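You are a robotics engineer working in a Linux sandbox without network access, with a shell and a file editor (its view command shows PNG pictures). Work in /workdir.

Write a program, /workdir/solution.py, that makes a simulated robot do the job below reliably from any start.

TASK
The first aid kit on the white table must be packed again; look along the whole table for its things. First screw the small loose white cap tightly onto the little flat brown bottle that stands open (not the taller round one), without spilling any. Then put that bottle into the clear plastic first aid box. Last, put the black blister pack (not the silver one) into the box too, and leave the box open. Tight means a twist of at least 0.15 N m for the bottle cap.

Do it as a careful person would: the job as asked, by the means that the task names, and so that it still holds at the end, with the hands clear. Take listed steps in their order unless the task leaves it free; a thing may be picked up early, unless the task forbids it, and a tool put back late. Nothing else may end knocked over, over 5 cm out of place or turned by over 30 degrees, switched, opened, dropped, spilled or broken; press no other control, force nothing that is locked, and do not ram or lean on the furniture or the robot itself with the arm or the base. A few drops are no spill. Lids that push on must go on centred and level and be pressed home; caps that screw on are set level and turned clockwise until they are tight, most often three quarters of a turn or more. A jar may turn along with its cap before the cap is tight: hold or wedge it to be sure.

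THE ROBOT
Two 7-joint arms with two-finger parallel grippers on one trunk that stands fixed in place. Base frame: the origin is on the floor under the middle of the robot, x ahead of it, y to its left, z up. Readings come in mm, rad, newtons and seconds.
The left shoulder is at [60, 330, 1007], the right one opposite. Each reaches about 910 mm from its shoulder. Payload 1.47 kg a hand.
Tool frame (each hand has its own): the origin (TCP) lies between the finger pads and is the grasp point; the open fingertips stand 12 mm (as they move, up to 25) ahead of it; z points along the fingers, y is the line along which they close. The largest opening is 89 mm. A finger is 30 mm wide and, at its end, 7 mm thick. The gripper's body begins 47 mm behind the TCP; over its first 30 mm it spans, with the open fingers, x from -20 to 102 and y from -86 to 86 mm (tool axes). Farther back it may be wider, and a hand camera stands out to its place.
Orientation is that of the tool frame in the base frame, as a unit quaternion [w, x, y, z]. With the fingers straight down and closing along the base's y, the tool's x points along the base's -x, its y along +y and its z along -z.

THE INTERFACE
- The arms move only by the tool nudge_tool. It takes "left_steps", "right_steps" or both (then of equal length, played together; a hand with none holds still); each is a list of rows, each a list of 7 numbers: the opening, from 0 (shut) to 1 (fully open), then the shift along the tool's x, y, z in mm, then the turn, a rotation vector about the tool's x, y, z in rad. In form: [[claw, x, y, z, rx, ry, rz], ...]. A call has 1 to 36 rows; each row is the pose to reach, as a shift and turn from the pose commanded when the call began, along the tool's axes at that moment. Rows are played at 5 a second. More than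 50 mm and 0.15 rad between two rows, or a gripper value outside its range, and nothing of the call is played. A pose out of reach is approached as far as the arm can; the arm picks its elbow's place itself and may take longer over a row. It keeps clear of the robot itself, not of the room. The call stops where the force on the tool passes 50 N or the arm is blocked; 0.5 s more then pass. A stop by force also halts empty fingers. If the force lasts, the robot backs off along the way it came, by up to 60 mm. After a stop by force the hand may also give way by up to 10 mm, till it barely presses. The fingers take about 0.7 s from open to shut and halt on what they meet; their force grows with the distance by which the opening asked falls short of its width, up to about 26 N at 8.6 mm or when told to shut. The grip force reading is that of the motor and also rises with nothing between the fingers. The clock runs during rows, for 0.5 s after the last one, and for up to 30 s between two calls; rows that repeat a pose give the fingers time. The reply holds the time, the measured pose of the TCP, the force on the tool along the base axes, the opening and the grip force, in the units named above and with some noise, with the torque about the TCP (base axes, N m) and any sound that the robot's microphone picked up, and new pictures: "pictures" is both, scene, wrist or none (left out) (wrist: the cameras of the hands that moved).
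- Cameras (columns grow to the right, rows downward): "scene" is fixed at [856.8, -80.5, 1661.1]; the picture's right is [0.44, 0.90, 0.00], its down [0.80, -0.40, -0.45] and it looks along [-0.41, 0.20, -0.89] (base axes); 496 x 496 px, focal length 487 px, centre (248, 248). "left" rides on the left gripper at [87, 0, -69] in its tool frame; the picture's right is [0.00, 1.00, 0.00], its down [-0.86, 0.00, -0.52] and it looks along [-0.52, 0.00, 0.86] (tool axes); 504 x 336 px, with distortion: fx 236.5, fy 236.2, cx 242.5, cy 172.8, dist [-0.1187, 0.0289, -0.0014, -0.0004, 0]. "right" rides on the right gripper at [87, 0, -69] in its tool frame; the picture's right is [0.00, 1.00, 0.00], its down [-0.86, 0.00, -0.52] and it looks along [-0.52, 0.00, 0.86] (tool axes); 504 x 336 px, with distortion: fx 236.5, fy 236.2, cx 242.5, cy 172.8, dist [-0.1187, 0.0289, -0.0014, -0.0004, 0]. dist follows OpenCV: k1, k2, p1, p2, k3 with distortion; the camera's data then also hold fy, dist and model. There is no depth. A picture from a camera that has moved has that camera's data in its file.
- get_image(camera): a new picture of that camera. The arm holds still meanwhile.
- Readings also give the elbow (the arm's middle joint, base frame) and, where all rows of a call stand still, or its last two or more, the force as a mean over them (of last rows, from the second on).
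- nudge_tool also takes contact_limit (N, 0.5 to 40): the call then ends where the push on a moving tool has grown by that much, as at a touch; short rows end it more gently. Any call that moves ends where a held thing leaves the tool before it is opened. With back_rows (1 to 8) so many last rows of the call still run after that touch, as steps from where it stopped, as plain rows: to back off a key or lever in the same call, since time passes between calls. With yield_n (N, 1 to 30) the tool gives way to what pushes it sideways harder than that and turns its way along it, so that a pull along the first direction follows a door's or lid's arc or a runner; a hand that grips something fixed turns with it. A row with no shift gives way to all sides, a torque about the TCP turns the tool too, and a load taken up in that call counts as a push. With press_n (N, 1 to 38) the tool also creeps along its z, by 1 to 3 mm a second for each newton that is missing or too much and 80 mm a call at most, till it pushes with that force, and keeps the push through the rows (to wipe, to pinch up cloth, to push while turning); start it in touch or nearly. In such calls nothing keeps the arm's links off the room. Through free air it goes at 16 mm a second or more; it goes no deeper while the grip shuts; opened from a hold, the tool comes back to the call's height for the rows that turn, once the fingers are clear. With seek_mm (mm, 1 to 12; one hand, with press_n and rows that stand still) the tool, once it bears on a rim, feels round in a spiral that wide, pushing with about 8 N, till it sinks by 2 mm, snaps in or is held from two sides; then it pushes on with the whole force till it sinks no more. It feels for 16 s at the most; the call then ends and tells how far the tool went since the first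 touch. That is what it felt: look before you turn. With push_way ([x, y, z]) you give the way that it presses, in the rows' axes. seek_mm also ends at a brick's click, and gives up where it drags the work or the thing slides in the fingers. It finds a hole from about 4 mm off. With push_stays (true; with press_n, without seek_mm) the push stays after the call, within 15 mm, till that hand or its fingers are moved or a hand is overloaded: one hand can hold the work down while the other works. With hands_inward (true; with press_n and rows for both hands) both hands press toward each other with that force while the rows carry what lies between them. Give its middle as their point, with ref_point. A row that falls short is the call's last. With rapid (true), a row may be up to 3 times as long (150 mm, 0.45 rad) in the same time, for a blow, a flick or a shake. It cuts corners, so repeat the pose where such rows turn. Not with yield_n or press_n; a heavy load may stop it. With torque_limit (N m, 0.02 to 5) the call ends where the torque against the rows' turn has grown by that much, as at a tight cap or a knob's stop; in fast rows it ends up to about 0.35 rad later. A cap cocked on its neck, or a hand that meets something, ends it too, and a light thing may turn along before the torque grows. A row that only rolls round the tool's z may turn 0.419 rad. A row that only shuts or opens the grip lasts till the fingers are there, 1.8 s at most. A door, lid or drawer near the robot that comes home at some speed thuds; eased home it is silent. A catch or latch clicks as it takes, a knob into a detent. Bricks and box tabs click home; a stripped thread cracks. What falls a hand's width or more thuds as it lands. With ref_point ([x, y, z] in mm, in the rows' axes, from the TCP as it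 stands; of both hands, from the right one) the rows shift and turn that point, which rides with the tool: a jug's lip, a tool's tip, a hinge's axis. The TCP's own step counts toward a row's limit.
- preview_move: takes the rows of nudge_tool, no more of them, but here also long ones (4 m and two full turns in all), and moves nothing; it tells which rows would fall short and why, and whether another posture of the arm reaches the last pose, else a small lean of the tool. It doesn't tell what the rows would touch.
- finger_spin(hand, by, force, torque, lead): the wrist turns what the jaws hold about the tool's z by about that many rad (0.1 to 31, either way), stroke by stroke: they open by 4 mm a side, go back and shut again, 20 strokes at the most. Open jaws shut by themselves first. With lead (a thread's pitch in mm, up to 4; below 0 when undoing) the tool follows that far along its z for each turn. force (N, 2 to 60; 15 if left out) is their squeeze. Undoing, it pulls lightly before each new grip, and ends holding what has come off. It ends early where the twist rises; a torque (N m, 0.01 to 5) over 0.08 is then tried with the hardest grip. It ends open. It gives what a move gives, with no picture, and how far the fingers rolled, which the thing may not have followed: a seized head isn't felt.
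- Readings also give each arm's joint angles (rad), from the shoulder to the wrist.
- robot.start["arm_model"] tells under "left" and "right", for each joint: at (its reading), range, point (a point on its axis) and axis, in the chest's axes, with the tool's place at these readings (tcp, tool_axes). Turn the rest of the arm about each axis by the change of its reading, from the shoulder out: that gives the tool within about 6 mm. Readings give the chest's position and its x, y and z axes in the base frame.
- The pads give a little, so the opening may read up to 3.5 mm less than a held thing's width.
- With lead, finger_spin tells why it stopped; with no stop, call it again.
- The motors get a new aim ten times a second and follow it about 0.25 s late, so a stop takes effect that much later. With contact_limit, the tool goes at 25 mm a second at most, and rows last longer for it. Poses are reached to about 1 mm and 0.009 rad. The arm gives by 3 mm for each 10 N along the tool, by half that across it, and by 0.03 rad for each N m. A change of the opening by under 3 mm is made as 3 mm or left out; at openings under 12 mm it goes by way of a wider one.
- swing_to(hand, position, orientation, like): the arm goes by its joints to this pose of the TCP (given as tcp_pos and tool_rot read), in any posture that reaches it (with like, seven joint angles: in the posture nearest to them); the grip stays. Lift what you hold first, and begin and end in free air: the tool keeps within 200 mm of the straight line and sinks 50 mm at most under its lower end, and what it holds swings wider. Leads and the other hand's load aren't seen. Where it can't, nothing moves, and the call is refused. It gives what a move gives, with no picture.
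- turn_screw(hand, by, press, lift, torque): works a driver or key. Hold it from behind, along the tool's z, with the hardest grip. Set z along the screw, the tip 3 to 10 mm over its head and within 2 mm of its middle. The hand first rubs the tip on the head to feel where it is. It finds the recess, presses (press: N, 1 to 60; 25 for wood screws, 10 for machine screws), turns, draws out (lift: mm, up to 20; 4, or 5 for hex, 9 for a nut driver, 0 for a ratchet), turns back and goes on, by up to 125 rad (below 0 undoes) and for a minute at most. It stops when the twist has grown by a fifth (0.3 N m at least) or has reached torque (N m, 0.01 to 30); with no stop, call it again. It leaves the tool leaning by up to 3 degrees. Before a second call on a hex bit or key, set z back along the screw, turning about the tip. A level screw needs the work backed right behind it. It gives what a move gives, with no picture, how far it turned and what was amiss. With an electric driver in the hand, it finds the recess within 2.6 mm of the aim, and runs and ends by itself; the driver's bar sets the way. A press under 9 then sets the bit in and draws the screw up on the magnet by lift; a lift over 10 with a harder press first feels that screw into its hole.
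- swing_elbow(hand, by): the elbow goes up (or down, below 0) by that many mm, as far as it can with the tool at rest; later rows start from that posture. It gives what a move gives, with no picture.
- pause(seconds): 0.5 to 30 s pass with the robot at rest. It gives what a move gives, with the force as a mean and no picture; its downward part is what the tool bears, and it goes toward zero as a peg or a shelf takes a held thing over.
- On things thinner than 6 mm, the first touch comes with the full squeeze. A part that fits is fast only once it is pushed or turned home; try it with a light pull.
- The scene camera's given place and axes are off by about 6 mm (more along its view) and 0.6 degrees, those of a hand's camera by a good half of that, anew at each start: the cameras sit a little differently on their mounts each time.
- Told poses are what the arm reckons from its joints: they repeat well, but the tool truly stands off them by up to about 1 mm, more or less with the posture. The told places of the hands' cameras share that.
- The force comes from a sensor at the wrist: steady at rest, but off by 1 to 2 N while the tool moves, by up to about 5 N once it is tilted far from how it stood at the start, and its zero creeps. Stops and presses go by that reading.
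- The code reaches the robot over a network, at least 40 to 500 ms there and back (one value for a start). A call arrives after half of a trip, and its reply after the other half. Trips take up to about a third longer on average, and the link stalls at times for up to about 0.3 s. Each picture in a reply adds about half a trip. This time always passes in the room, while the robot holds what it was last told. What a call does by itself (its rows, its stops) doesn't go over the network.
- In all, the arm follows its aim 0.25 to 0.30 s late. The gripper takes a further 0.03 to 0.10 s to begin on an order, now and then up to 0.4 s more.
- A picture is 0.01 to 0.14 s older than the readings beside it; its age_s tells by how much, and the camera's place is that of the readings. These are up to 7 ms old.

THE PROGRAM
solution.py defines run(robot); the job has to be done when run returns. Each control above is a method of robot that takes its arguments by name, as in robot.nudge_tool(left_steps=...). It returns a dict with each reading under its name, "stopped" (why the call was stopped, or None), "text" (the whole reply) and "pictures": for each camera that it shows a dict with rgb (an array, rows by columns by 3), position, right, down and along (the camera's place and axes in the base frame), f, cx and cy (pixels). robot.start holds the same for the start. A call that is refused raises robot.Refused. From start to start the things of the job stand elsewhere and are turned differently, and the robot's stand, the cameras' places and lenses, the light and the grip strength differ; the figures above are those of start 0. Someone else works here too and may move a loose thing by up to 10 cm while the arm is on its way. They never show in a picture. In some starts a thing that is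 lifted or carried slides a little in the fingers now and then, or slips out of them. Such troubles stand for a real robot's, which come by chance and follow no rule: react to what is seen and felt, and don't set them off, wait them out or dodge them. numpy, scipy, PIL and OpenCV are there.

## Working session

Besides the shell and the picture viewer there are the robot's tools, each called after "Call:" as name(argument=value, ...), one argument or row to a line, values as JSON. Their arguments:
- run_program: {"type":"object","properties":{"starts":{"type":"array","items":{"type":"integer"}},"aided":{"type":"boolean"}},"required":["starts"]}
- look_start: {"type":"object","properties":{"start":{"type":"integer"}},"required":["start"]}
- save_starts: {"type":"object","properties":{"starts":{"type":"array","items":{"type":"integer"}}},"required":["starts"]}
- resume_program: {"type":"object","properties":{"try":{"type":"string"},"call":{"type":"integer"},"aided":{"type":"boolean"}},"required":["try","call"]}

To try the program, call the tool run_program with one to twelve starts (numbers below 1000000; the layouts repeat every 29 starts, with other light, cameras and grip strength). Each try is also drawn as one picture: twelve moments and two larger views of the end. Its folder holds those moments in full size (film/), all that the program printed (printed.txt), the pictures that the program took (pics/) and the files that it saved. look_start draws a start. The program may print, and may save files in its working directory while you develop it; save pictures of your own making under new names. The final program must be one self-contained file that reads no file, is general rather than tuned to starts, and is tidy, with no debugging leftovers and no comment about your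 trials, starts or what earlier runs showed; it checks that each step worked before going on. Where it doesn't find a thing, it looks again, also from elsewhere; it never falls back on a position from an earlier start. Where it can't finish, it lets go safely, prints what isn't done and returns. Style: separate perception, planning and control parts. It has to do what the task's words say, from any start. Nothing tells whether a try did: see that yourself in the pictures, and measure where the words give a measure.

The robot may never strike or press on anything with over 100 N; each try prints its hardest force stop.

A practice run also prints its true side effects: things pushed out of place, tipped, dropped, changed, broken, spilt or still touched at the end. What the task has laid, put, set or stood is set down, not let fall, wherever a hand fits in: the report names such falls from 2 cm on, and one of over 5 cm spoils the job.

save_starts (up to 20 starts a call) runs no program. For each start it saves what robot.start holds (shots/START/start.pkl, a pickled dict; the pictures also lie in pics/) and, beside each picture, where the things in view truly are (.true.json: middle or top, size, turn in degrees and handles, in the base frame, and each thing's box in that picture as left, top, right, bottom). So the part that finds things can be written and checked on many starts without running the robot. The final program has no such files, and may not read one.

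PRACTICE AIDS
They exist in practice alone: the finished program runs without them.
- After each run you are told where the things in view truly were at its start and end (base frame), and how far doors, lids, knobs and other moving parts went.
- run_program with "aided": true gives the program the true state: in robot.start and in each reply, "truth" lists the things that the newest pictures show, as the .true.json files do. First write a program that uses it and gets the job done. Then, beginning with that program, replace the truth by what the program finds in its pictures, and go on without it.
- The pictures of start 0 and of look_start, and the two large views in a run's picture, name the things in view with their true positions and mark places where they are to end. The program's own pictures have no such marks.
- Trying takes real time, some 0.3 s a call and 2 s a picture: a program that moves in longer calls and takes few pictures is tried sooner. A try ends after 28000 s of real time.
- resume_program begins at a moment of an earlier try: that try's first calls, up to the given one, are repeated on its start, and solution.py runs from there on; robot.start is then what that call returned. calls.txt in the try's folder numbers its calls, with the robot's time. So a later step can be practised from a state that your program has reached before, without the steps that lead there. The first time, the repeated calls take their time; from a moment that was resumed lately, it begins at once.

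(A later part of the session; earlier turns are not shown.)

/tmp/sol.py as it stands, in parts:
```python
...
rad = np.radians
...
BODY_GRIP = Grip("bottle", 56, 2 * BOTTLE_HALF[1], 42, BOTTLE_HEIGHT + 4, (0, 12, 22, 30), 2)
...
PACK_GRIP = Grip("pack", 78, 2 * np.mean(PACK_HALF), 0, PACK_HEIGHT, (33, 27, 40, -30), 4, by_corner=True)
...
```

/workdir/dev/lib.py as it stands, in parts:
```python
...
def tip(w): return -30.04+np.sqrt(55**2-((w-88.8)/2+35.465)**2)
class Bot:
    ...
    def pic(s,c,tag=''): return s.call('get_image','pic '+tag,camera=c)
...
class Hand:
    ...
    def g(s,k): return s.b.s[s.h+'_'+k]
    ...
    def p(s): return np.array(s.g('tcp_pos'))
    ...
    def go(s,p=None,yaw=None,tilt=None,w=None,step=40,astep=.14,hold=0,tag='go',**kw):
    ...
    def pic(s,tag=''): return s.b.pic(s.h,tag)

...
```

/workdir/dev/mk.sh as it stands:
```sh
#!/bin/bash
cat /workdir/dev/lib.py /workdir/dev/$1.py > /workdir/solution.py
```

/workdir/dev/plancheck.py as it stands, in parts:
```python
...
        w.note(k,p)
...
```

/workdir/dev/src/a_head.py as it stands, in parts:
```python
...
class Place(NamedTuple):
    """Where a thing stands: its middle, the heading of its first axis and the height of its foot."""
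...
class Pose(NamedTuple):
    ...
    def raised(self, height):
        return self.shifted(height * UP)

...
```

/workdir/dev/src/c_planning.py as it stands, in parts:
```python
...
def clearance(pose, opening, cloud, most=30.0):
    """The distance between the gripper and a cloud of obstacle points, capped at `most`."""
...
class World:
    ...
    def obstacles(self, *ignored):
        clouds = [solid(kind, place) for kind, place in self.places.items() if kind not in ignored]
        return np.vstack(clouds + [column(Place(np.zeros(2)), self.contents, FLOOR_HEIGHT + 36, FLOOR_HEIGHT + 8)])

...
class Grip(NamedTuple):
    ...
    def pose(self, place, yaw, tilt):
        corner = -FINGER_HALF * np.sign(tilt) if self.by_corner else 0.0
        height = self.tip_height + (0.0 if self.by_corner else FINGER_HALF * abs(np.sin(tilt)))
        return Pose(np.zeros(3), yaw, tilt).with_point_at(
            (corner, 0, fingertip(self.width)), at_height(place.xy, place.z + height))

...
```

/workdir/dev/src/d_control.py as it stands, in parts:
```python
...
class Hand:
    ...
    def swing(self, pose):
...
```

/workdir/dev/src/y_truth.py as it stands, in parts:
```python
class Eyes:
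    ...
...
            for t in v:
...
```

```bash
        place = self.eyes.find(kind, [self.eyes.view(hand)], self.world, self.world.places[kind], radius)
        if place:
            self.world.note(kind, place)
        return place

    def inspect_box(self):
        """Measure the box and map what lies in it."""
        self.right.park()
        box = self.world.places["box"]
        views = [self.look_from(self.left, box.xy + (-30, shift), 950) for shift in (-30, 30)]
        box = self.eyes.find("box", views, self.world, box, 130.0)
        if box is None:
            raise Setback("the box is not where it was")
        self.world.note("box", box)
        self.world.contents = self.eyes.contents(views, box)

    # ---- taking and putting ----

    def reach(self, make_plan):
        """Bring the fingers round a thing, looking on the way; a thing that has moved is planned for anew."""
        for _ in range(4):
            plan = make_plan()
            if plan is None:
                return None
            hand, kind = self.hands[plan.side], plan.grip.kind
            for other in self.hands.values():
                if other is not hand and other.opening > 0:
                    other.park()
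            hand.travel(plan.approach()[0], plan.grip.opening)
            for stage in range(2):
                if stage:
                    hand.move(plan.approach()[stage], step=20)
                hand.way_out = [plan.approach()[0]]
                place = self.look_again(hand, kind)
                if place is None and stage:
                    hand.move(plan.approach()[0])
                    place = self.look_again(hand, kind)
                if place is None:
                    hand.withdraw()
                    place = self.look_again(hand, kind)
                    if place is None:
                        raise Setback(f"the {NAMES[kind]} is not where it was")
                    break
                if distance(place.xy, plan.place.xy) > 12 or abs(wrap(place.yaw - plan.place.yaw, PERIOD[kind])) > rad(12):
                    break
                plan = plan.adjusted(place)
            else:
                hand.move(plan.approach()[1])
                return plan
        raise Setback(f"the {NAMES[kind]} does not stay in place")

    def close_on(self, plan):
        hand, grip = self.hands[plan.side], plan.grip
        if grip.by_corner:
            hand.pinch(plan.grasp, grip)
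        else:
            hand.move(plan.grasp, step=4, contact_limit=4)
            hand.set_fingers(grip.width + 8, plan.grasp)
            hand.set_fingers(0, plan.grasp)
        if not hand.holds(grip.width, 5.0):
            hand.set_fingers(grip.opening, hand.pose.raised(1))
            raise Setback(f"the fingers did not close on the {NAMES[grip.kind]}")

    def carry(self, plan, poses, step):
        hand = self.hands[plan.side]
        self.carried[plan.side], hand.way_out = plan.grip, []
        for pose in poses:
            stop = hand.try_move(pose, step=step, turn=step / 170)
            if not hand.holds(plan.grip.width, 5.0):
                del self.carried[plan.side]
                raise Setback(f"the {NAMES[plan.grip.kind]} slipped out of the fingers")
            if stop:
                hand.move(pose, step=step, turn=step / 170)

    def transfer(self, make_plan, step=20.0):
        """Take a thing and set it down at its goal; tells whether there was a way to."""
        plan = self.reach(make_plan)
        if plan is None:
            return False
        hand = self.hands[plan.side]
        self.close_on(plan)
        self.carry(plan, [plan.grasp.raised(plan.lift), *plan.onward[:-1]], step)
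        hand.set_down(plan.onward[-1], plan.grip)
        del self.carried[plan.side]
        self.world.note(plan.grip.kind, plan.goal)
        hand.move(over(hand.pose, hand.width), step=20)
        return True

    def bring_nearer(self, grip, side):
        goal = self.planner.nearer_spot(grip.kind, side)
        if goal is None or not self.transfer(lambda: self.planner.shift(grip, goal), step=12):
            raise Setback(f"there is no room to take the {NAMES[grip.kind]}")

    # ---- capping the bottle ----

    def bottle_place(self):
        place = self.world.places["bottle"]
        return place._replace(yaw=HOLD_YAW + wrap(place.yaw - HOLD_YAW, np.pi))

    def plan_hold(self):
        return HoldPlan.at(self.bottle_place()) if self.planner.is_station(self.bottle_place()) else None

    def hold_bottle(self):
        """Stand the bottle where both hands can work on it, and hold it there with the left hand."""
        for _ in range(3):
            goal = self.planner.station()
            if goal is None or not self.transfer(lambda: self.planner.shift(NECK_GRIP, goal), step=11):
                raise Setback("there is no way to bring the bottle between the hands")
            hold = self.reach(self.plan_hold)
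            if hold:
                self.close_on(hold)
                return hold
        raise Setback("the bottle does not stay between the hands")

    def seat_cap(self, plan, hold):
        """Set the held cap on the neck; gives the hand's pose with the cap sunk over it."""
        hand, neck = self.right, hold.place.xy
        rim = plan.grasp.position[2] + BOTTLE_HEIGHT
        for radius in (4, 6, 8):
            self.carry(plan, [cap_pose(neck, BOTTLE_HEIGHT + 35)], 20)
            aim = self.eyes.aim_cap(self.eyes.view(hand), hold.place)
            if aim is None:
                break
            hand.move(cap_pose(aim, BOTTLE_HEIGHT + 10), step=5, contact_limit=4)
            hand.feel_down(24)
            touch = hand.pose.position[2]
            if touch > rim - CAP_SEAT_DEPTH + 2:
                hand.seek(radius)
            height = hand.pose.position[2]
            sunk = touch - height > CAP_SEAT_DEPTH - 2 or abs(rim - CAP_SEAT_DEPTH - height) < 2
            if sunk and abs(rim - CAP_SEAT_DEPTH - height) < 7 and hand.holds(CAP_GRIP.width):
                return hand.pose._replace(yaw=STROKE[0], tilt=0.0)
            hand.move(hand.pose.raised(12), step=4)
        raise Setback("the cap did not go onto the neck")

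    def screw_cap(self, seat):
        """Turn the seated cap clockwise, stroke by stroke, until the wrist feels that it is tight."""
        hand, done, best, slack = self.right, 0.0, 0.0, self.right.twist

        def pose(yaw):
            return seat._replace(yaw=yaw).raised(-THREAD_PITCH * (done + STROKE[0] - yaw) / (2 * np.pi))

        for stroke in range(12):
            if stroke:
                hand.set_fingers(CAP_GRIP.width + 11)
                hand.move(pose(STROKE[0]))
                slack = hand.twist
                hand.set_fingers(0, pose(STROKE[0]))
                if not hand.holds(CAP_GRIP.width) or not self.left.holds(BODY_GRIP.width):
                    raise Setback("the cap or the bottle is no longer in the fingers")
            if best < 0.06:
                hand.try_move(pose(STROKE[1]), torque_limit=0.08)
            while best < AIMED_TWIST and hand.pose.yaw > STROKE[1] + rad(3):
                hand.try_move(pose(hand.pose.yaw - rad(4)))
                best = max(best, hand.twist - slack)
            done += STROKE[0] - hand.pose.yaw
            if best >= AIMED_TWIST or (best > TIGHT_TWIST + 0.03 and STROKE[0] - hand.pose.yaw > rad(60)):
                break
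        return best, done

    def cap_bottle(self):
        hold = self.hold_bottle()
        plan = self.reach(lambda: self.planner.fetch_cap(hold))
        if plan is None:
            self.let_go()
            self.bring_nearer(CAP_GRIP, "right")
            raise Setback("the cap had to be moved within reach")
        self.close_on(plan)
        self.carry(plan, [plan.grasp.raised(plan.lift)], 20)
        seat = self.seat_cap(plan, hold)
        del self.carried["right"]
        twist, angle = self.screw_cap(seat)
        self.right.set_fingers(CAP_GRIP.opening)
        if twist < TIGHT_TWIST:
            raise Setback("the cap does not get tight")
        print(f"The cap is tight: {twist:.2f} N m after {np.degrees(angle):.0f} degrees.")
        del self.world.places["cap"]
        self.right.park()
        self.left.set_fingers(BODY_GRIP.opening)

    # ---- packing ----

    def stow(self, grip):
        self.inspect_box()
        if not self.transfer(lambda: self.planner.stow(grip)):
            self.bring_nearer(grip, "left")
            raise Setback(f"the {NAMES[grip.kind]} had to be moved within reach")
        self.eyes.view(self.left)

    # ---- the whole ----

    def let_go(self):
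        """Put down whatever is carried, open both hands and take them away."""
        for hand in (self.right, self.left):
            if hand.opening < hand.width:
                hand.set_fingers(hand.width + 20)
            hand.park()

    def run(self):
        views = self.survey("box", "bottle", "cap", "pack")
        self.world.clutter = self.eyes.clutter(views, self.world)
        self.cap_bottle()
        self.stow(BODY_GRIP)
        self.stow(PACK_GRIP)
        self.left.park()


def run(robot):
    Job(robot).run()
E
cat > z_dev.py <<'E'


# ---------------- development overlay ----------------
import pickle, time, traceback
LOG=[]; SHOTS=[]; T0=time.time()
def _f(x): return np.round(np.array(x,float),1).tolist()
_call=Link.call
def call(self,control,**a):
    import sys
    st=[]; f=sys._getframe(1)
    while f:
        if f.f_code.co_name not in('_play','try_move','run','call','<module>','_run') and f.f_code.co_filename==call.__code__.co_filename: st.append(f.f_code.co_name)
        f=f.f_back
    tag='/'.join(st[::-1]); r=_call(self,control,**a); R=self.readings
    if r.get('truth') is not None:
        self.truth=r['truth']
    if control=='get_image':
        c=a['camera']; SHOTS.append(dict(tag=tag,cam=c,pic=r['pictures'][c],truth=r.get('truth'),n=len(LOG)+1,
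            **{k:R.get(c+'_'+k) for k in('tcp_pos','tool_rot','gripper_width')})); LOG.append(f"{len(LOG)+1} {tag} pic {c}")
    else:
        h=a.get('hand') or ('left' if 'left_steps' in a else 'right'); g=lambda k:R[h+'_'+k]
        A=Rotation.from_quat(np.roll(g('tool_rot'),-1)).as_matrix()
        LOG.append(f"{len(LOG)+1} {R['t']} {h[0]} {tag} {g('tcp_pos')} y{np.degrees(np.arctan2(A[0,1],-A[1,1])):.0f} t{np.degrees(np.arctan2(A[2,0],-A[2,2])):.0f} F{g('force')} Tz{g('torque')[2]} w{g('gripper_width')}/{g('gripper_force')} q{_f(g('joint angles'))} e{g('elbow')[1]:.0f} {(r['stopped'] or '')[22:95]} {[l for l in r['text'].splitlines() if 'sound' in l or 'heard' in l] or ''}".replace(', ',','))
    return r
Link.call=call
def note(*a): LOG.append(f"   # "+' '.join(str(x) for x in a)) if False else NOTES.append((len(LOG),' '.join(str(x) for x in a)))
NOTES=[]
_run=run
def run(robot):
    try: _run(robot)
    except Exception as e:
        print('FAILED',repr(e)[:200]); note(traceback.format_exc())
    finally:
        out=[]
        for i,l in enumerate(['start']+LOG):
            out.append(l); out+=['    # '+t for n,t in NOTES if n==i]
        open('log.txt','w').write('\n'.join(out)+'\n')
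        pickle.dump(dict(shots=SHOTS,start={k:v for k,v in robot.start.items()}),open('shots.pkl','wb'))
E
cat > y_truth.py <<'E'
class Eyes:
    """Development stand-in that reads the truth."""
    NAMES={'bottle':'antiseptic bottle','cap':'bottle cap','pack':'blister pack','box':'first aid box'}
    def __init__(s,link): s.link=link
    def view(s,hand): return s.link.call('get_image',camera=hand.side)['truth']
    def scene_view(s): return s.link.call('get_image',camera='scene')['truth']
    def find(s,kind,views,world,near=None,radius=0):
        for v in views[::-1]:
            for t in v:
                if t['name']==s.NAMES[kind] and (kind!='pack' or t['centre'][1]>-150):
                    note('find',kind,t['centre'],t.get('yaw'),t.get('tilt'))
                    return Place(np.array(t['centre'][:2]),rad(t.get('yaw',0)))
    def contents(s,views,box):
        g=lambda c,h:np.array(list(product(np.linspace(-h[0],h[0],int(h[0]/3)),np.linspace(-h[1],h[1],int(h[1]/3)))))+c
        return box.points(np.vstack([g((-47,-81),(13,21)),g((-42,6),(14,35)),g((0,80),(55,16))]))[:,:2]
    def clutter(s,views,world):
        return world.places['box'].points(outline((35,21))+(44,-163))[:,:2]
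    def aim_cap(s,view,place):
        p=s.find('bottle',[view],None); c=s.find('cap',[view],None)
        if p and c: return p.xy-(c.xy-np.array(s.link.readings['right_tcp_pos'][:2]))
E
cd ..; cat > build.sh <<'E'
#!/bin/bash
# build.sh truth|dev|final
cd /workdir/dev/src
case $1 in
truth) cat a_head.py y_truth.py c_planning.py d_control.py e_task.py z_dev.py;;
dev) cat a_head.py b_perception.py c_planning.py d_control.py e_task.py z_dev.py;;
final) cat a_head.py b_perception.py c_planning.py d_control.py e_task.py;;
esac > ${2:-/workdir/solution.py}
python3 -m py_compile ${2:-/workdir/solution.py}
E
chmod +x build.sh; ./build.sh truth /tmp/sol.py; cat > plancheck.py <<'E'
import sys,time; sys.path[:0]=['/tmp','/workdir/dev']
from sol import *
import cam
D=np.degrees
def desc(p): return None if p is None else f"{p.side[0]} y{D(p.grasp.yaw):.0f} t{D(p.grasp.tilt):.0f} L{p.lift:.0f} n{len(p.onward)}"+(f" ->y{D(p.onward[-1].yaw):.0f} t{D(p.onward[-1].tilt):.0f}" if p.onward else '')
def world(i):
    T=cam.truth(i); w=World(); e=Eyes(None)
    for k in('box','bottle','pack','cap'):
        p=e.find(k,[[t for t in T if 'centre' in t]],w)
        if p is None and k=='cap': p=Place(w.places['box'].xy+(-126,-321))
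        w.note(k,p)
    w.clutter=e.clutter(None,w); return w,e
if __name__=='__main__':
  for i in map(int,sys.argv[1:]) if sys.argv[1:] else range(29):
    t0=time.time(); S=cam.start(i); arms={s:Arm(S,s) for s in('left','right')}; w,e=world(i); P=Planner(arms,w); box=w.places['box']
    st=P.station(); out=[str(i),str(box.xy),'W',str(st and st.xy.round())]
    if st:
        out+=['|',desc(P.shift(NECK_GRIP,st))]; w.note('bottle',st); out+=['| cap',desc(P.fetch_cap(HoldPlan.at(st)))]; del w.places['cap']
        w.contents=e.contents(None,box); p=P.stow(BODY_GRIP); out+=['| B',desc(p)]
        if p:
            out+=[box.local(p.goal.xy).round(),round(clearance(p.onward[-1],38,w.obstacles('bottle')))]; w.note('bottle',p.goal); p=P.stow(PACK_GRIP); out+=['| P',desc(p)]
            if p: out+=[round(clearance(p.grasp,78,w.obstacles('pack'))),box.local(p.goal.xy).round(),round(clearance(p.onward[-1],71,w.obstacles('pack')))]
    print(*out,'%.1fs'%(time.time()-t0),flush=True)
E
python3 plancheck.py
```

```text
0 [736. 211.] W [570.  -5.] | r y32 t0 L5 n2 ->y75 t0 | cap r y-15 t0 L122 n1 ->y-20 t0 | B l y-60 t0 L89 n2 ->y1 t0 [  6. -64.] 14 | P None 1.1s
1 [686. 261.] W [525.  40.] | l y-32 t0 L5 n2 ->y30 t0 | cap r y-15 t0 L122 n1 ->y-20 t0 | B l y-60 t0 L89 n2 ->y1 t0 [ 11. -64.] 14 | P None 1.1s
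2 [736. 211.] W [555. -20.] | l y-13 t0 L5 n2 ->y0 t0 | cap r y-15 t0 L122 n1 ->y-20 t0 | B l y-60 t0 L89 n2 ->y1 t0 [  6. -64.] 14 | P None 1.1s
3 [736. 211.] W [555. -20.] | r y29 t0 L5 n2 ->y90 t0 | cap r y-15 t0 L122 n1 ->y-20 t0 | B l y-60 t0 L89 n2 ->y1 t0 [  6. -64.] 14 | P None 1.1s
4 [636. 211.] W [585. -35.] | r y30 t12 L5 n2 ->y45 t12 | cap r y-75 t0 L122 n1 ->y-20 t0 | B l y-60 t0 L89 n2 ->y1 t0 [  6. -64.] 14 | P None 1.1s
5 [686. 211.] W [540.  -5.] | l y-11 t0 L5 n2 ->y-45 t0 | cap r y-30 t0 L122 n1 ->y-20 t0 | B l y-60 t0 L89 n2 ->y1 t0 [  6. -64.] 14 | P None 1.1s
6 [736. 211.] W [570.  -5.] | r y22 t0 L5 n2 ->y90 t0 | cap r y-15 t0 L122 n1 ->y-20 t0 | B l y-60 t0 L89 n2 ->y1 t0 [  6. -64.] 14 | P None 1.1s
7 [686. 211.] W [555.  -5.] | r y8 t0 L5 n3 ->y75 t0 | cap r y-45 t0 L122 n1 ->y-20 t0 | B l y-60 t0 L89 n2 ->y1 t0 [  6. -64.] 14 | P None 1.1s
8 [786. 211.] W [600. -20.] | l y-23 t0 L5 n2 ->y45 t0 | cap r y-15 t0 L122 n1 ->y-20 t0 | B l y-60 t12 L89 n2 ->y1 t12 [  6. -64.] 14 | P None 1.1s
9 [536. 211.] W [495. -35.] | r y17 t0 L5 n2 ->y-30 t0 | cap r y15 t0 L122 n1 ->y-20 t0 | B l y-60 t0 L89 n2 ->y1 t0 [  6. -64.] 14 | P None 1.1s
10 [786. 261.] W [570.  -5.] | l y-27 t0 L5 n2 ->y30 t0 | cap r y-15 t0 L122 n1 ->y-20 t0 | B l y-60 t12 L89 n2 ->y1 t12 [  6. -64.] 14 | P None 1.1s
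11 [736. 211.] W [555. -20.] | l y-18 t0 L5 n2 ->y30 t0 | cap r y-15 t0 L122 n1 ->y-20 t0 | B l y-60 t0 L89 n2 ->y1 t0 [  6. -64.] 14 | P None 1.1s
12 [636. 211.] W [585. -35.] | l y2 t0 L5 n3 ->y30 t0 | cap r y-75 t0 L122 n1 ->y-20 t0 | B l y-60 t0 L89 n2 ->y1 t0 [  6. -64.] 14 | P None 1.1s
13 [736. 211.] W [570.  -5.] | r y31 t0 L5 n2 ->y120 t0 | cap r y-15 t0 L122 n1 ->y-20 t0 | B l y-60 t0 L89 n2 ->y1 t0 [  6. -64.] 14 | P None 1.0s
14 [786. 211.] W [615.  -5.] | r y9 t0 L5 n3 ->y60 t0 | cap r y-15 t0 L122 n1 ->y-20 t0 | B l y-60 t12 L89 n2 ->y1 t12 [  6. -64.] 14 | P None 1.1s
15 [736. 211.] W [570.  -5.] | l y-7 t0 L5 n2 ->y-15 t0 | cap r y-15 t0 L122 n1 ->y-20 t0 | B l y-60 t0 L89 n2 ->y1 t0 [  6. -64.] 14 | P None 1.1s
16 [786. 211.] W [615.  -5.] | l y-44 t12 L5 n2 ->y-45 t12 | cap r y-15 t0 L122 n1 ->y-20 t0 | B l y-60 t12 L89 n2 ->y1 t12 [  6. -64.] 14 | P None 1.1s
17 [786. 211.] W [600.  10.] | l y-11 t0 L5 n2 ->y75 t0 | cap r y-15 t0 L122 n1 ->y-20 t0 | B l y-60 t12 L89 n2 ->y1 t12 [  6. -64.] 14 | P None 1.1s
18 [686. 211.] W [555.  -5.] | l y-22 t0 L5 n2 ->y60 t0 | cap r y-45 t0 L122 n1 ->y-20 t0 | B l y-60 t0 L89 n2 ->y1 t0 [  6. -64.] 14 | P None 1.0s
19 [736. 211.] W [570.  -5.] | r y9 t0 L5 n3 ->y-15 t0 | cap r y-15 t0 L122 n1 ->y-20 t0 | B l y-60 t0 L89 n2 ->y1 t0 [  6. -64.] 14 | P None 1.1s
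20 [736. 261.] W [570.  40.] | l y-11 t0 L5 n2 ->y-0 t0 | cap r y-15 t0 L122 n1 ->y-20 t0 | B l y-60 t0 L89 n2 ->y1 t0 [ 11. -64.] 14 | P None 1.0s
21 [736. 211.] W [570.  -5.] | r y30 t22 L5 n2 ->y90 t22 | cap r y-15 t0 L122 n1 ->y-20 t0 | B l y-60 t0 L89 n2 ->y1 t0 [  6. -64.] 14 | P None 1.1s
22 [686. 211.] W [555.  -5.] | l y-26 t0 L5 n2 ->y-105 t0 | cap r y-45 t0 L122 n1 ->y-20 t0 | B l y-60 t0 L89 n2 ->y1 t0 [  6. -64.] 14 | P None 1.1s
23 [736. 211.] W [585.  -5.] | r y20 t0 L5 n3 ->y30 t0 | cap r y-15 t0 L122 n1 ->y-20 t0 | B l y-60 t0 L89 n2 ->y1 t0 [  6. -64.] 14 | P None 1.1s
24 [736. 261.] W [570.  40.] | l y-21 t0 L5 n2 ->y-105 t0 | cap r y-15 t0 L122 n1 ->y-20 t0 | B l y-60 t0 L89 n2 ->y1 t0 [ 11. -64.] 14 | P None 1.0s
25 [736. 211.] W [555. -20.] | l y-16 t0 L5 n2 ->y-75 t0 | cap r y-15 t0 L122 n1 ->y-20 t0 | B l y-60 t0 L89 n2 ->y1 t0 [  6. -64.] 14 | P None 1.1s
26 [686. 211.] W [555.  -5.] | l y-11 t0 L5 n2 ->y-75 t0 | cap r y-45 t0 L122 n1 ->y-20 t0 | B l y-60 t0 L89 n2 ->y1 t0 [  6. -64.] 14 | P None 1.1s
27 [736. 211.] W [555. -20.] | l y-21 t0 L5 n2 ->y-60 t0 | cap r y-15 t0 L122 n1 ->y-20 t0 | B l y-60 t0 L89 n2 ->y1 t0 [  6. -64.] 14 | P None 1.1s
28 [686. 211.] W [555.  -5.] | r y10 t0 L5 n3 ->y-75 t0 | cap r y-45 t0 L122 n1 ->y-20 t0 | B l y-60 t0 L89 n2 ->y1 t0 [  6. -64.] 14 | P None 1.1s
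```

```bash
cd /workdir/dev; cat > /tmp/m.py <<'E'
import sys; sys.path.insert(0,'/workdir/dev')
from plancheck import *
w,e=world(0); box=w.places['box']=Place(np.zeros(2)); del w.places['cap'],w.places['pack']; w.contents=e.contents(None,box)
for b,yaw in (((6,-64),0),((36,-64),0),((36,-72),0),((36,-78),0),((36,-88),0),((48,-76),90)):
    w.places.pop('bottle',None); goal=Place(np.array(b,float),rad(yaw),735.5); ob=w.obstacles()
    print(b,yaw,'bottle room by tilt',[round(clearance(BODY_GRIP.pose(goal,rad(yaw),rad(t)),36,ob)) for t in (0,12,22)],'higher',[round(clearance(BODY_GRIP.pose(goal,rad(yaw),rad(t)).raised(12),36,ob)) for t in (0,12,22)],end='  pack: ')
    w.places['bottle']=goal; ob=w.obstacles(); taken=cKDTree(ob[ob[:,2]<797,:2]); fp=np.array(list(product(np.linspace(-32,32,9),repeat=2)))
    for t in (0,10,20,30):
        best=max((min(taken.query(fp+(x,y))[0].min(),clearance(PACK_GRIP.pose(Place(np.array([x,y],float),0,735.5),0,rad(t)),68,ob)),x,y) for x in range(0,40,3) for y in range(-20,30,3))
        print(t,'(%.0f at %d,%d)'%best,end=' ')
    print()
E
python3 /tmp/m.py
```

```text
(6, -64) 0 bottle room by tilt [14, 14, 12] higher [16, 16, 16]  pack: 0 (0 at 39,28) 10 (1 at 39,13) 20 (0 at 39,28) 30 (0 at 39,28) 
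(36, -64) 0 bottle room by tilt [14, 14, 12] higher [16, 16, 16]  pack: 0 (1 at 0,13) 10 (0 at 39,28) 20 (1 at 0,10) 30 (1 at 18,13) 
(36, -72) 0 bottle room by tilt [7, 7, 7] higher [8, 8, 8]  pack: 0 (1 at 0,13) 10 (0 at 39,28) 20 (4 at 0,10) 30 (2 at 18,10) 
(36, -78) 0 bottle room by tilt [1, 1, 1] higher [2, 2, 2]  pack: 0 (1 at 0,13) 10 (0 at 39,28) 20 (4 at 0,10) 30 (2 at 18,10) 
(36, -88) 0 bottle room by tilt [0, 0, 0] higher [0, 0, 0]  pack: 0 (3 at 0,10) 10 (3 at 33,10) 20 (4 at 0,10) 30 (3 at 21,10) 
(48, -76) 90 bottle room by tilt [0, 0, 0] higher [0, 0, 0]  pack: 0 (4 at 18,10) 10 (4 at 9,7) 20 (7 at 12,7) 30 (4 at 27,10) 
```

```bash
cd /workdir; cat > dev/e11.py <<'E'
def run(robot):
    b=Bot(robot); L,R=b.L,b.R
    L.show=lambda tag: None
    L.swing([560,250,1000],0,0); L.pic()
    bx=lambda: b.find('first aid box')[0]['centre'][0]
    L.go([660,211,900],rad(90),0,w=66,hold=4)
    sg=1
    for h in (8,20,30,40,50,60):
        x0=bx(); z=807-h+tip(66)
        L.go([x0+sg*5,211,900],hold=1); L.go([x0+sg*5,211,z],hold=1)
        for k in range(30):
            L.go([x0+sg*(5+2*k),211,z],hold=2)
            if abs(bx()-x0)>=2: break
        print(h,'half width beyond gap',75-sg*(L.p[0]-bx())-33,L.p,bx(),L.g('force'))
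        L.go([x0,211,z]); L.go([x0,211,900]); sg=-sg if h<30 else sg
E
dev/mk.sh e11
```

```text
(no output)
```

Call:
run_program(
  starts=[4],
  aided=true,
)

```text
start 4: the program ran to its end; ended at 119 s after 84 calls; force stops 0; side effects: none; picture: runs/019_start4/film.png
truly, at the start (base frame, mm): antiseptic bottle middle [746.0, -43.0, 773.0], turned -75.0 degrees; first aid box middle [636.0, 211.0, 770.0], turned 1.0 degrees; blister pack middle [456.0, 392.0, 732.0], turned 88.0 degrees; bottle cap middle [510.0, -110.0, 737.0], turned 0.0 degrees; gauze bandage middle [594.0, 217.0, 751.0]; surgical tape roll middle [589.0, 130.0, 757.0], turned 90.0 degrees; cotton wool roll middle [637.0, 288.0, 753.0]; contents list middle [485.0, -345.0, 731.0], its own corners [[438.0, -422.0, 730.0], [543.0, -415.0, 730.0], [532.0, -268.0, 730.0], [428.0, -275.0, 731.0]], 100% lying open
truly, at the end (base frame, mm): antiseptic bottle middle [746.0, -43.0, 773.0], turned -75.0 degrees; first aid box middle [631.0, 211.0, 770.0], turned 0.0 degrees; blister pack middle [456.0, 392.0, 732.0], turned 88.0 degrees; gauze bandage middle [580.0, 218.0, 751.0]; cotton wool roll middle [637.0, 287.0, 753.0]; first aid lid middle [635.0, 210.0, 736.0], turned -179.0 degrees; surgical tape roll middle [583.0, 133.0, 757.0], turned 92.0 degrees; plaster strip middle [768.0, 172.0, 731.0], its own corners [[725.0, 106.0, 731.0], [811.0, 106.0, 731.0], [811.0, 238.0, 731.0], [725.0, 238.0, 730.0]], 100% lying open; wipe sachet middle [744.0, 307.0, 732.0]; crepe bandage middle [680.0, 48.0, 750.0]; clear plastic bag middle [793.0, 168.0, 732.0]; gauze swab middle [793.0, 136.0, 732.0], its own corners [[768.0, 93.0, 734.0], [836.0, 112.0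, 731.0], [817.0, 179.0, 732.0], [750.0, 160.0, 732.0]], 100% lying open; burn gel sachet middle [798.0, 280.0, 732.0]; bottle cap middle [510.0, -110.0, 737.0], turned 0.0 degrees; rehydration salts sachet middle [1000.0, 300.0, 732.0]; clear plastic bag middle [1030.0, 72.0, 731.0]
8 half width beyond gap 15.899999999999977 [665.1 211.1 818.9] 639.0 [-0.5, -0.7, 0.3]
20 half width beyond gap 16.799999999999955 [611.8 210.6 805.9] 637.0 [0.2, -0.5, 0.0]
30 half width beyond gap 17.5 [663.5 210.5 796.8] 639.0 [-0.1, -0.4, 0.2]
40 half width beyond gap 18.399999999999977 [666.6 211.  786.3] 643.0 [-0.6, -0.3, 0.0]
50 half width beyond gap 27.5 [659.5 210.7 776.4] 645.0 [-0.1, -0.4, -0.2]
60 half width beyond gap 34.200000000000045 [646.8 210.7 767.2] 639.0 [-1.3, 0.3, 5.2]
```

```bash
cd /workdir/dev; ls -la . src; cat build.sh; cat src/a_head.py
```

```text
.:
total 92
drwxr-xr-x 3 agent agent 4096 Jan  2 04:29 .
drwxr-xr-x 8 agent agent 4096 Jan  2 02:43 ..
-rwxr-xr-x 1 agent agent  392 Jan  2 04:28 build.sh
-rw-r--r-- 1 agent agent 1662 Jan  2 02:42 cam.py
-rw-r--r-- 1 agent agent 1067 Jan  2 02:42 e1.py
-rw-r--r-- 1 agent agent 1322 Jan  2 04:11 e10.py
-rw-r--r-- 1 agent agent  628 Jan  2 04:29 e11.py
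-rw-r--r-- 1 agent agent  928 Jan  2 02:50 e2.py
-rw-r--r-- 1 agent agent 1089 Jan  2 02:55 e3.py
-rw-r--r-- 1 agent agent 1511 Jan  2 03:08 e4.py
-rw-r--r-- 1 agent agent  784 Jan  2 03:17 e5.py
-rw-r--r-- 1 agent agent 1133 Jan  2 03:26 e6.py
-rw-r--r-- 1 agent agent  371 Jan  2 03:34 e7.py
-rw-r--r-- 1 agent agent 1132 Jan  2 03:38 e8.py
-rw-r--r-- 1 agent agent 1380 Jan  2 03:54 e9.py
-rw-r--r-- 1 agent agent 1332 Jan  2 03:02 kin.py
-rw-r--r-- 1 agent agent 4921 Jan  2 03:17 lib.py
-rwxr-xr-x 1 agent agent   78 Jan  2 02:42 mk.sh
-rwxr-xr-x 1 agent agent   92 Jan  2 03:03 p.sh
-rw-r--r-- 1 agent agent 1536 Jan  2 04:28 plancheck.py
-rw-r--r-- 1 agent agent  772 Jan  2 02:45 sheet.py
drwxr-xr-x 2 agent agent 4096 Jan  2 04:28 src

src:
total 68
drwxr-xr-x 2 agent agent  4096 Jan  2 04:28 .
drwxr-xr-x 3 agent agent  4096 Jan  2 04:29 ..
-rw-r--r-- 1 agent agent  4641 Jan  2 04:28 a_head.py
-rw-r--r-- 1 agent agent 21529 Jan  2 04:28 c_planning.py
-rw-r--r-- 1 agent agent  6855 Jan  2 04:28 d_control.py
-rw-r--r-- 1 agent agent 11469 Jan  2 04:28 e_task.py
-rw-r--r-- 1 agent agent  1265 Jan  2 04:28 y_truth.py
-rw-r--r-- 1 agent agent  2061 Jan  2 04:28 z_dev.py
#!/bin/bash
# build.sh truth|dev|final
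cd /workdir/dev/src
case $1 in
truth) cat a_head.py y_truth.py c_planning.py d_control.py e_task.py z_dev.py;;
dev) cat a_head.py b_perception.py c_planning.py d_control.py e_task.py z_dev.py;;
final) cat a_head.py b_perception.py c_planning.py d_control.py e_task.py;;
esac > ${2:-/workdir/solution.py}
python3 -m py_compile ${2:-/workdir/solution.py}
"""Pack the first aid kit: cap the flat brown bottle, then put it and the black blister pack into the box.

Parts: geometry, perception (pictures to places), planning (places to poses), control (poses to robot calls)
and the job, which strings them together and checks every step. Units: mm, rad, N; base frame.
"""
from dataclasses import dataclass, field, replace
from itertools import product
from typing import NamedTuple

import cv2
import numpy as np
from scipy import ndimage, optimize
from scipy.spatial import cKDTree
from scipy.spatial.transform import Rotation

rad = np.radians

# The workplace.
TABLE_Z = 730.0
CLEAR_Z = TABLE_Z + 125          # fingertips at this height pass over the box and the bottle
SWING_Z = TABLE_Z + 250          # joint-space swings begin and end at this height
FREE_Y = 505.0                   # a wall stands beside the table's left end; the room is free up to here

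# The things of the job.
BOTTLE_HALF = (26.0, 14.0)
BOTTLE_SHOULDER = 68.0
BOTTLE_HEIGHT = 87.0
NECK_RADIUS = 8.5
CAP_RADIUS = 11.5
CAP_HEIGHT = 14.0
CAP_SEAT_DEPTH = 8.0             # how far the cap sinks over the neck before its thread bears
THREAD_PITCH = 3.0
PACK_HALF = (32.0, 29.5)
PACK_HEIGHT = 4.0
LID_HALF = (85.0, 124.0)         # the box stands in its upturned black lid
LID_HEIGHT = 11.0
FLOOR_HALF = (69.0, 109.0)
FLOOR_HEIGHT = 5.5
MOUTH_HALF = (75.0, 114.0)
RIM_HALF = (81.0, 120.0)
RIM_HEIGHT = 77.0

FULL_OPENING = 88.8
FINGER_HALF = 15.0
UP = np.array([0.0, 0.0, 1.0])


# ======================================================================================================
# Geometry
# ======================================================================================================

def wrap(angle, period=2 * np.pi):
    return (angle + period / 2) % period - period / 2


def heading(yaw):
    return np.array([np.cos(yaw), np.sin(yaw)])


def turned(points, yaw):
    """Plane points turned about the origin."""
    c, s = np.cos(yaw), np.sin(yaw)
    return np.asarray(points, float) @ np.array([[c, s], [-s, c]])


def at_height(points, z):
    """Plane points as space points."""
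    points = np.asarray(points, float)
    return np.concatenate([points, np.full(points.shape[:-1] + (1,), float(z))], axis=-1)


def distance(a, b):
    return float(np.linalg.norm(np.subtract(a, b)))


def ring(radius, count=24):
    return radius * heading(np.arange(count) * 2 * np.pi / count).T


def outline(half, step=8.0):
    """Points round a rectangle with these half sides."""
    corners = np.array([(1, 1), (-1, 1), (-1, -1), (1, -1), (1, 1)]) * half
    return np.vstack([np.linspace(a, b, int(distance(a, b) / step) + 1, endpoint=False)
                      for a, b in zip(corners, corners[1:])])


class Place(NamedTuple):
    """Where a thing stands: its middle, the heading of its first axis and the height of its foot."""
    xy: np.ndarray
    yaw: float = 0.0
    z: float = TABLE_Z

    def points(self, local, height=0.0):
        return at_height(self.xy + turned(local, self.yaw), self.z + height)

    def local(self, xy):
        return turned(np.asarray(xy)[..., :2] - self.xy, -self.yaw)


class Pose(NamedTuple):
    """A tool pose. yaw is the heading of the camera's side; tilt leans the fingers from straight down that way."""
    position: np.ndarray
    yaw: float
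    tilt: float = 0.0

    @property
    def axes(self):
        c, s, cy, sy = np.cos(self.tilt), np.sin(self.tilt), np.cos(self.yaw), np.sin(self.yaw)
        return np.array([[cy * c, sy, cy * s], [sy * c, -cy, sy * s], [s, 0.0, -c]])

    def point(self, local):
        return self.position + np.asarray(local, float) @ self.axes.T

    def shifted(self, shift):
        return self._replace(position=self.position + shift)

    def raised(self, height):
        return self.shifted(height * UP)

    def with_point_at(self, local, point):
        """The same attitude, moved so that a point of the tool lies at a given place."""
        return self.shifted(point - self.point(local))

    def towards(self, other, step, turn):
        """Evenly spaced poses on the straight way to another pose, the last being that pose."""
        angle = np.hypot(other.yaw - self.yaw, other.tilt - self.tilt)
        count = int(max(1, np.ceil(distance(self.position, other.position) / step), np.ceil(angle / turn)))
        return [Pose(*(a + (b - a) * k / count for a, b in zip(self, other))) for k in range(1, count + 1)]


def fingertip(opening):
    """How far the fingertips stand ahead of the TCP: they swing forward on their links as they close."""
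    return np.sqrt(55.0 ** 2 - (opening / 2 - 8.9) ** 2) - 30.0
```

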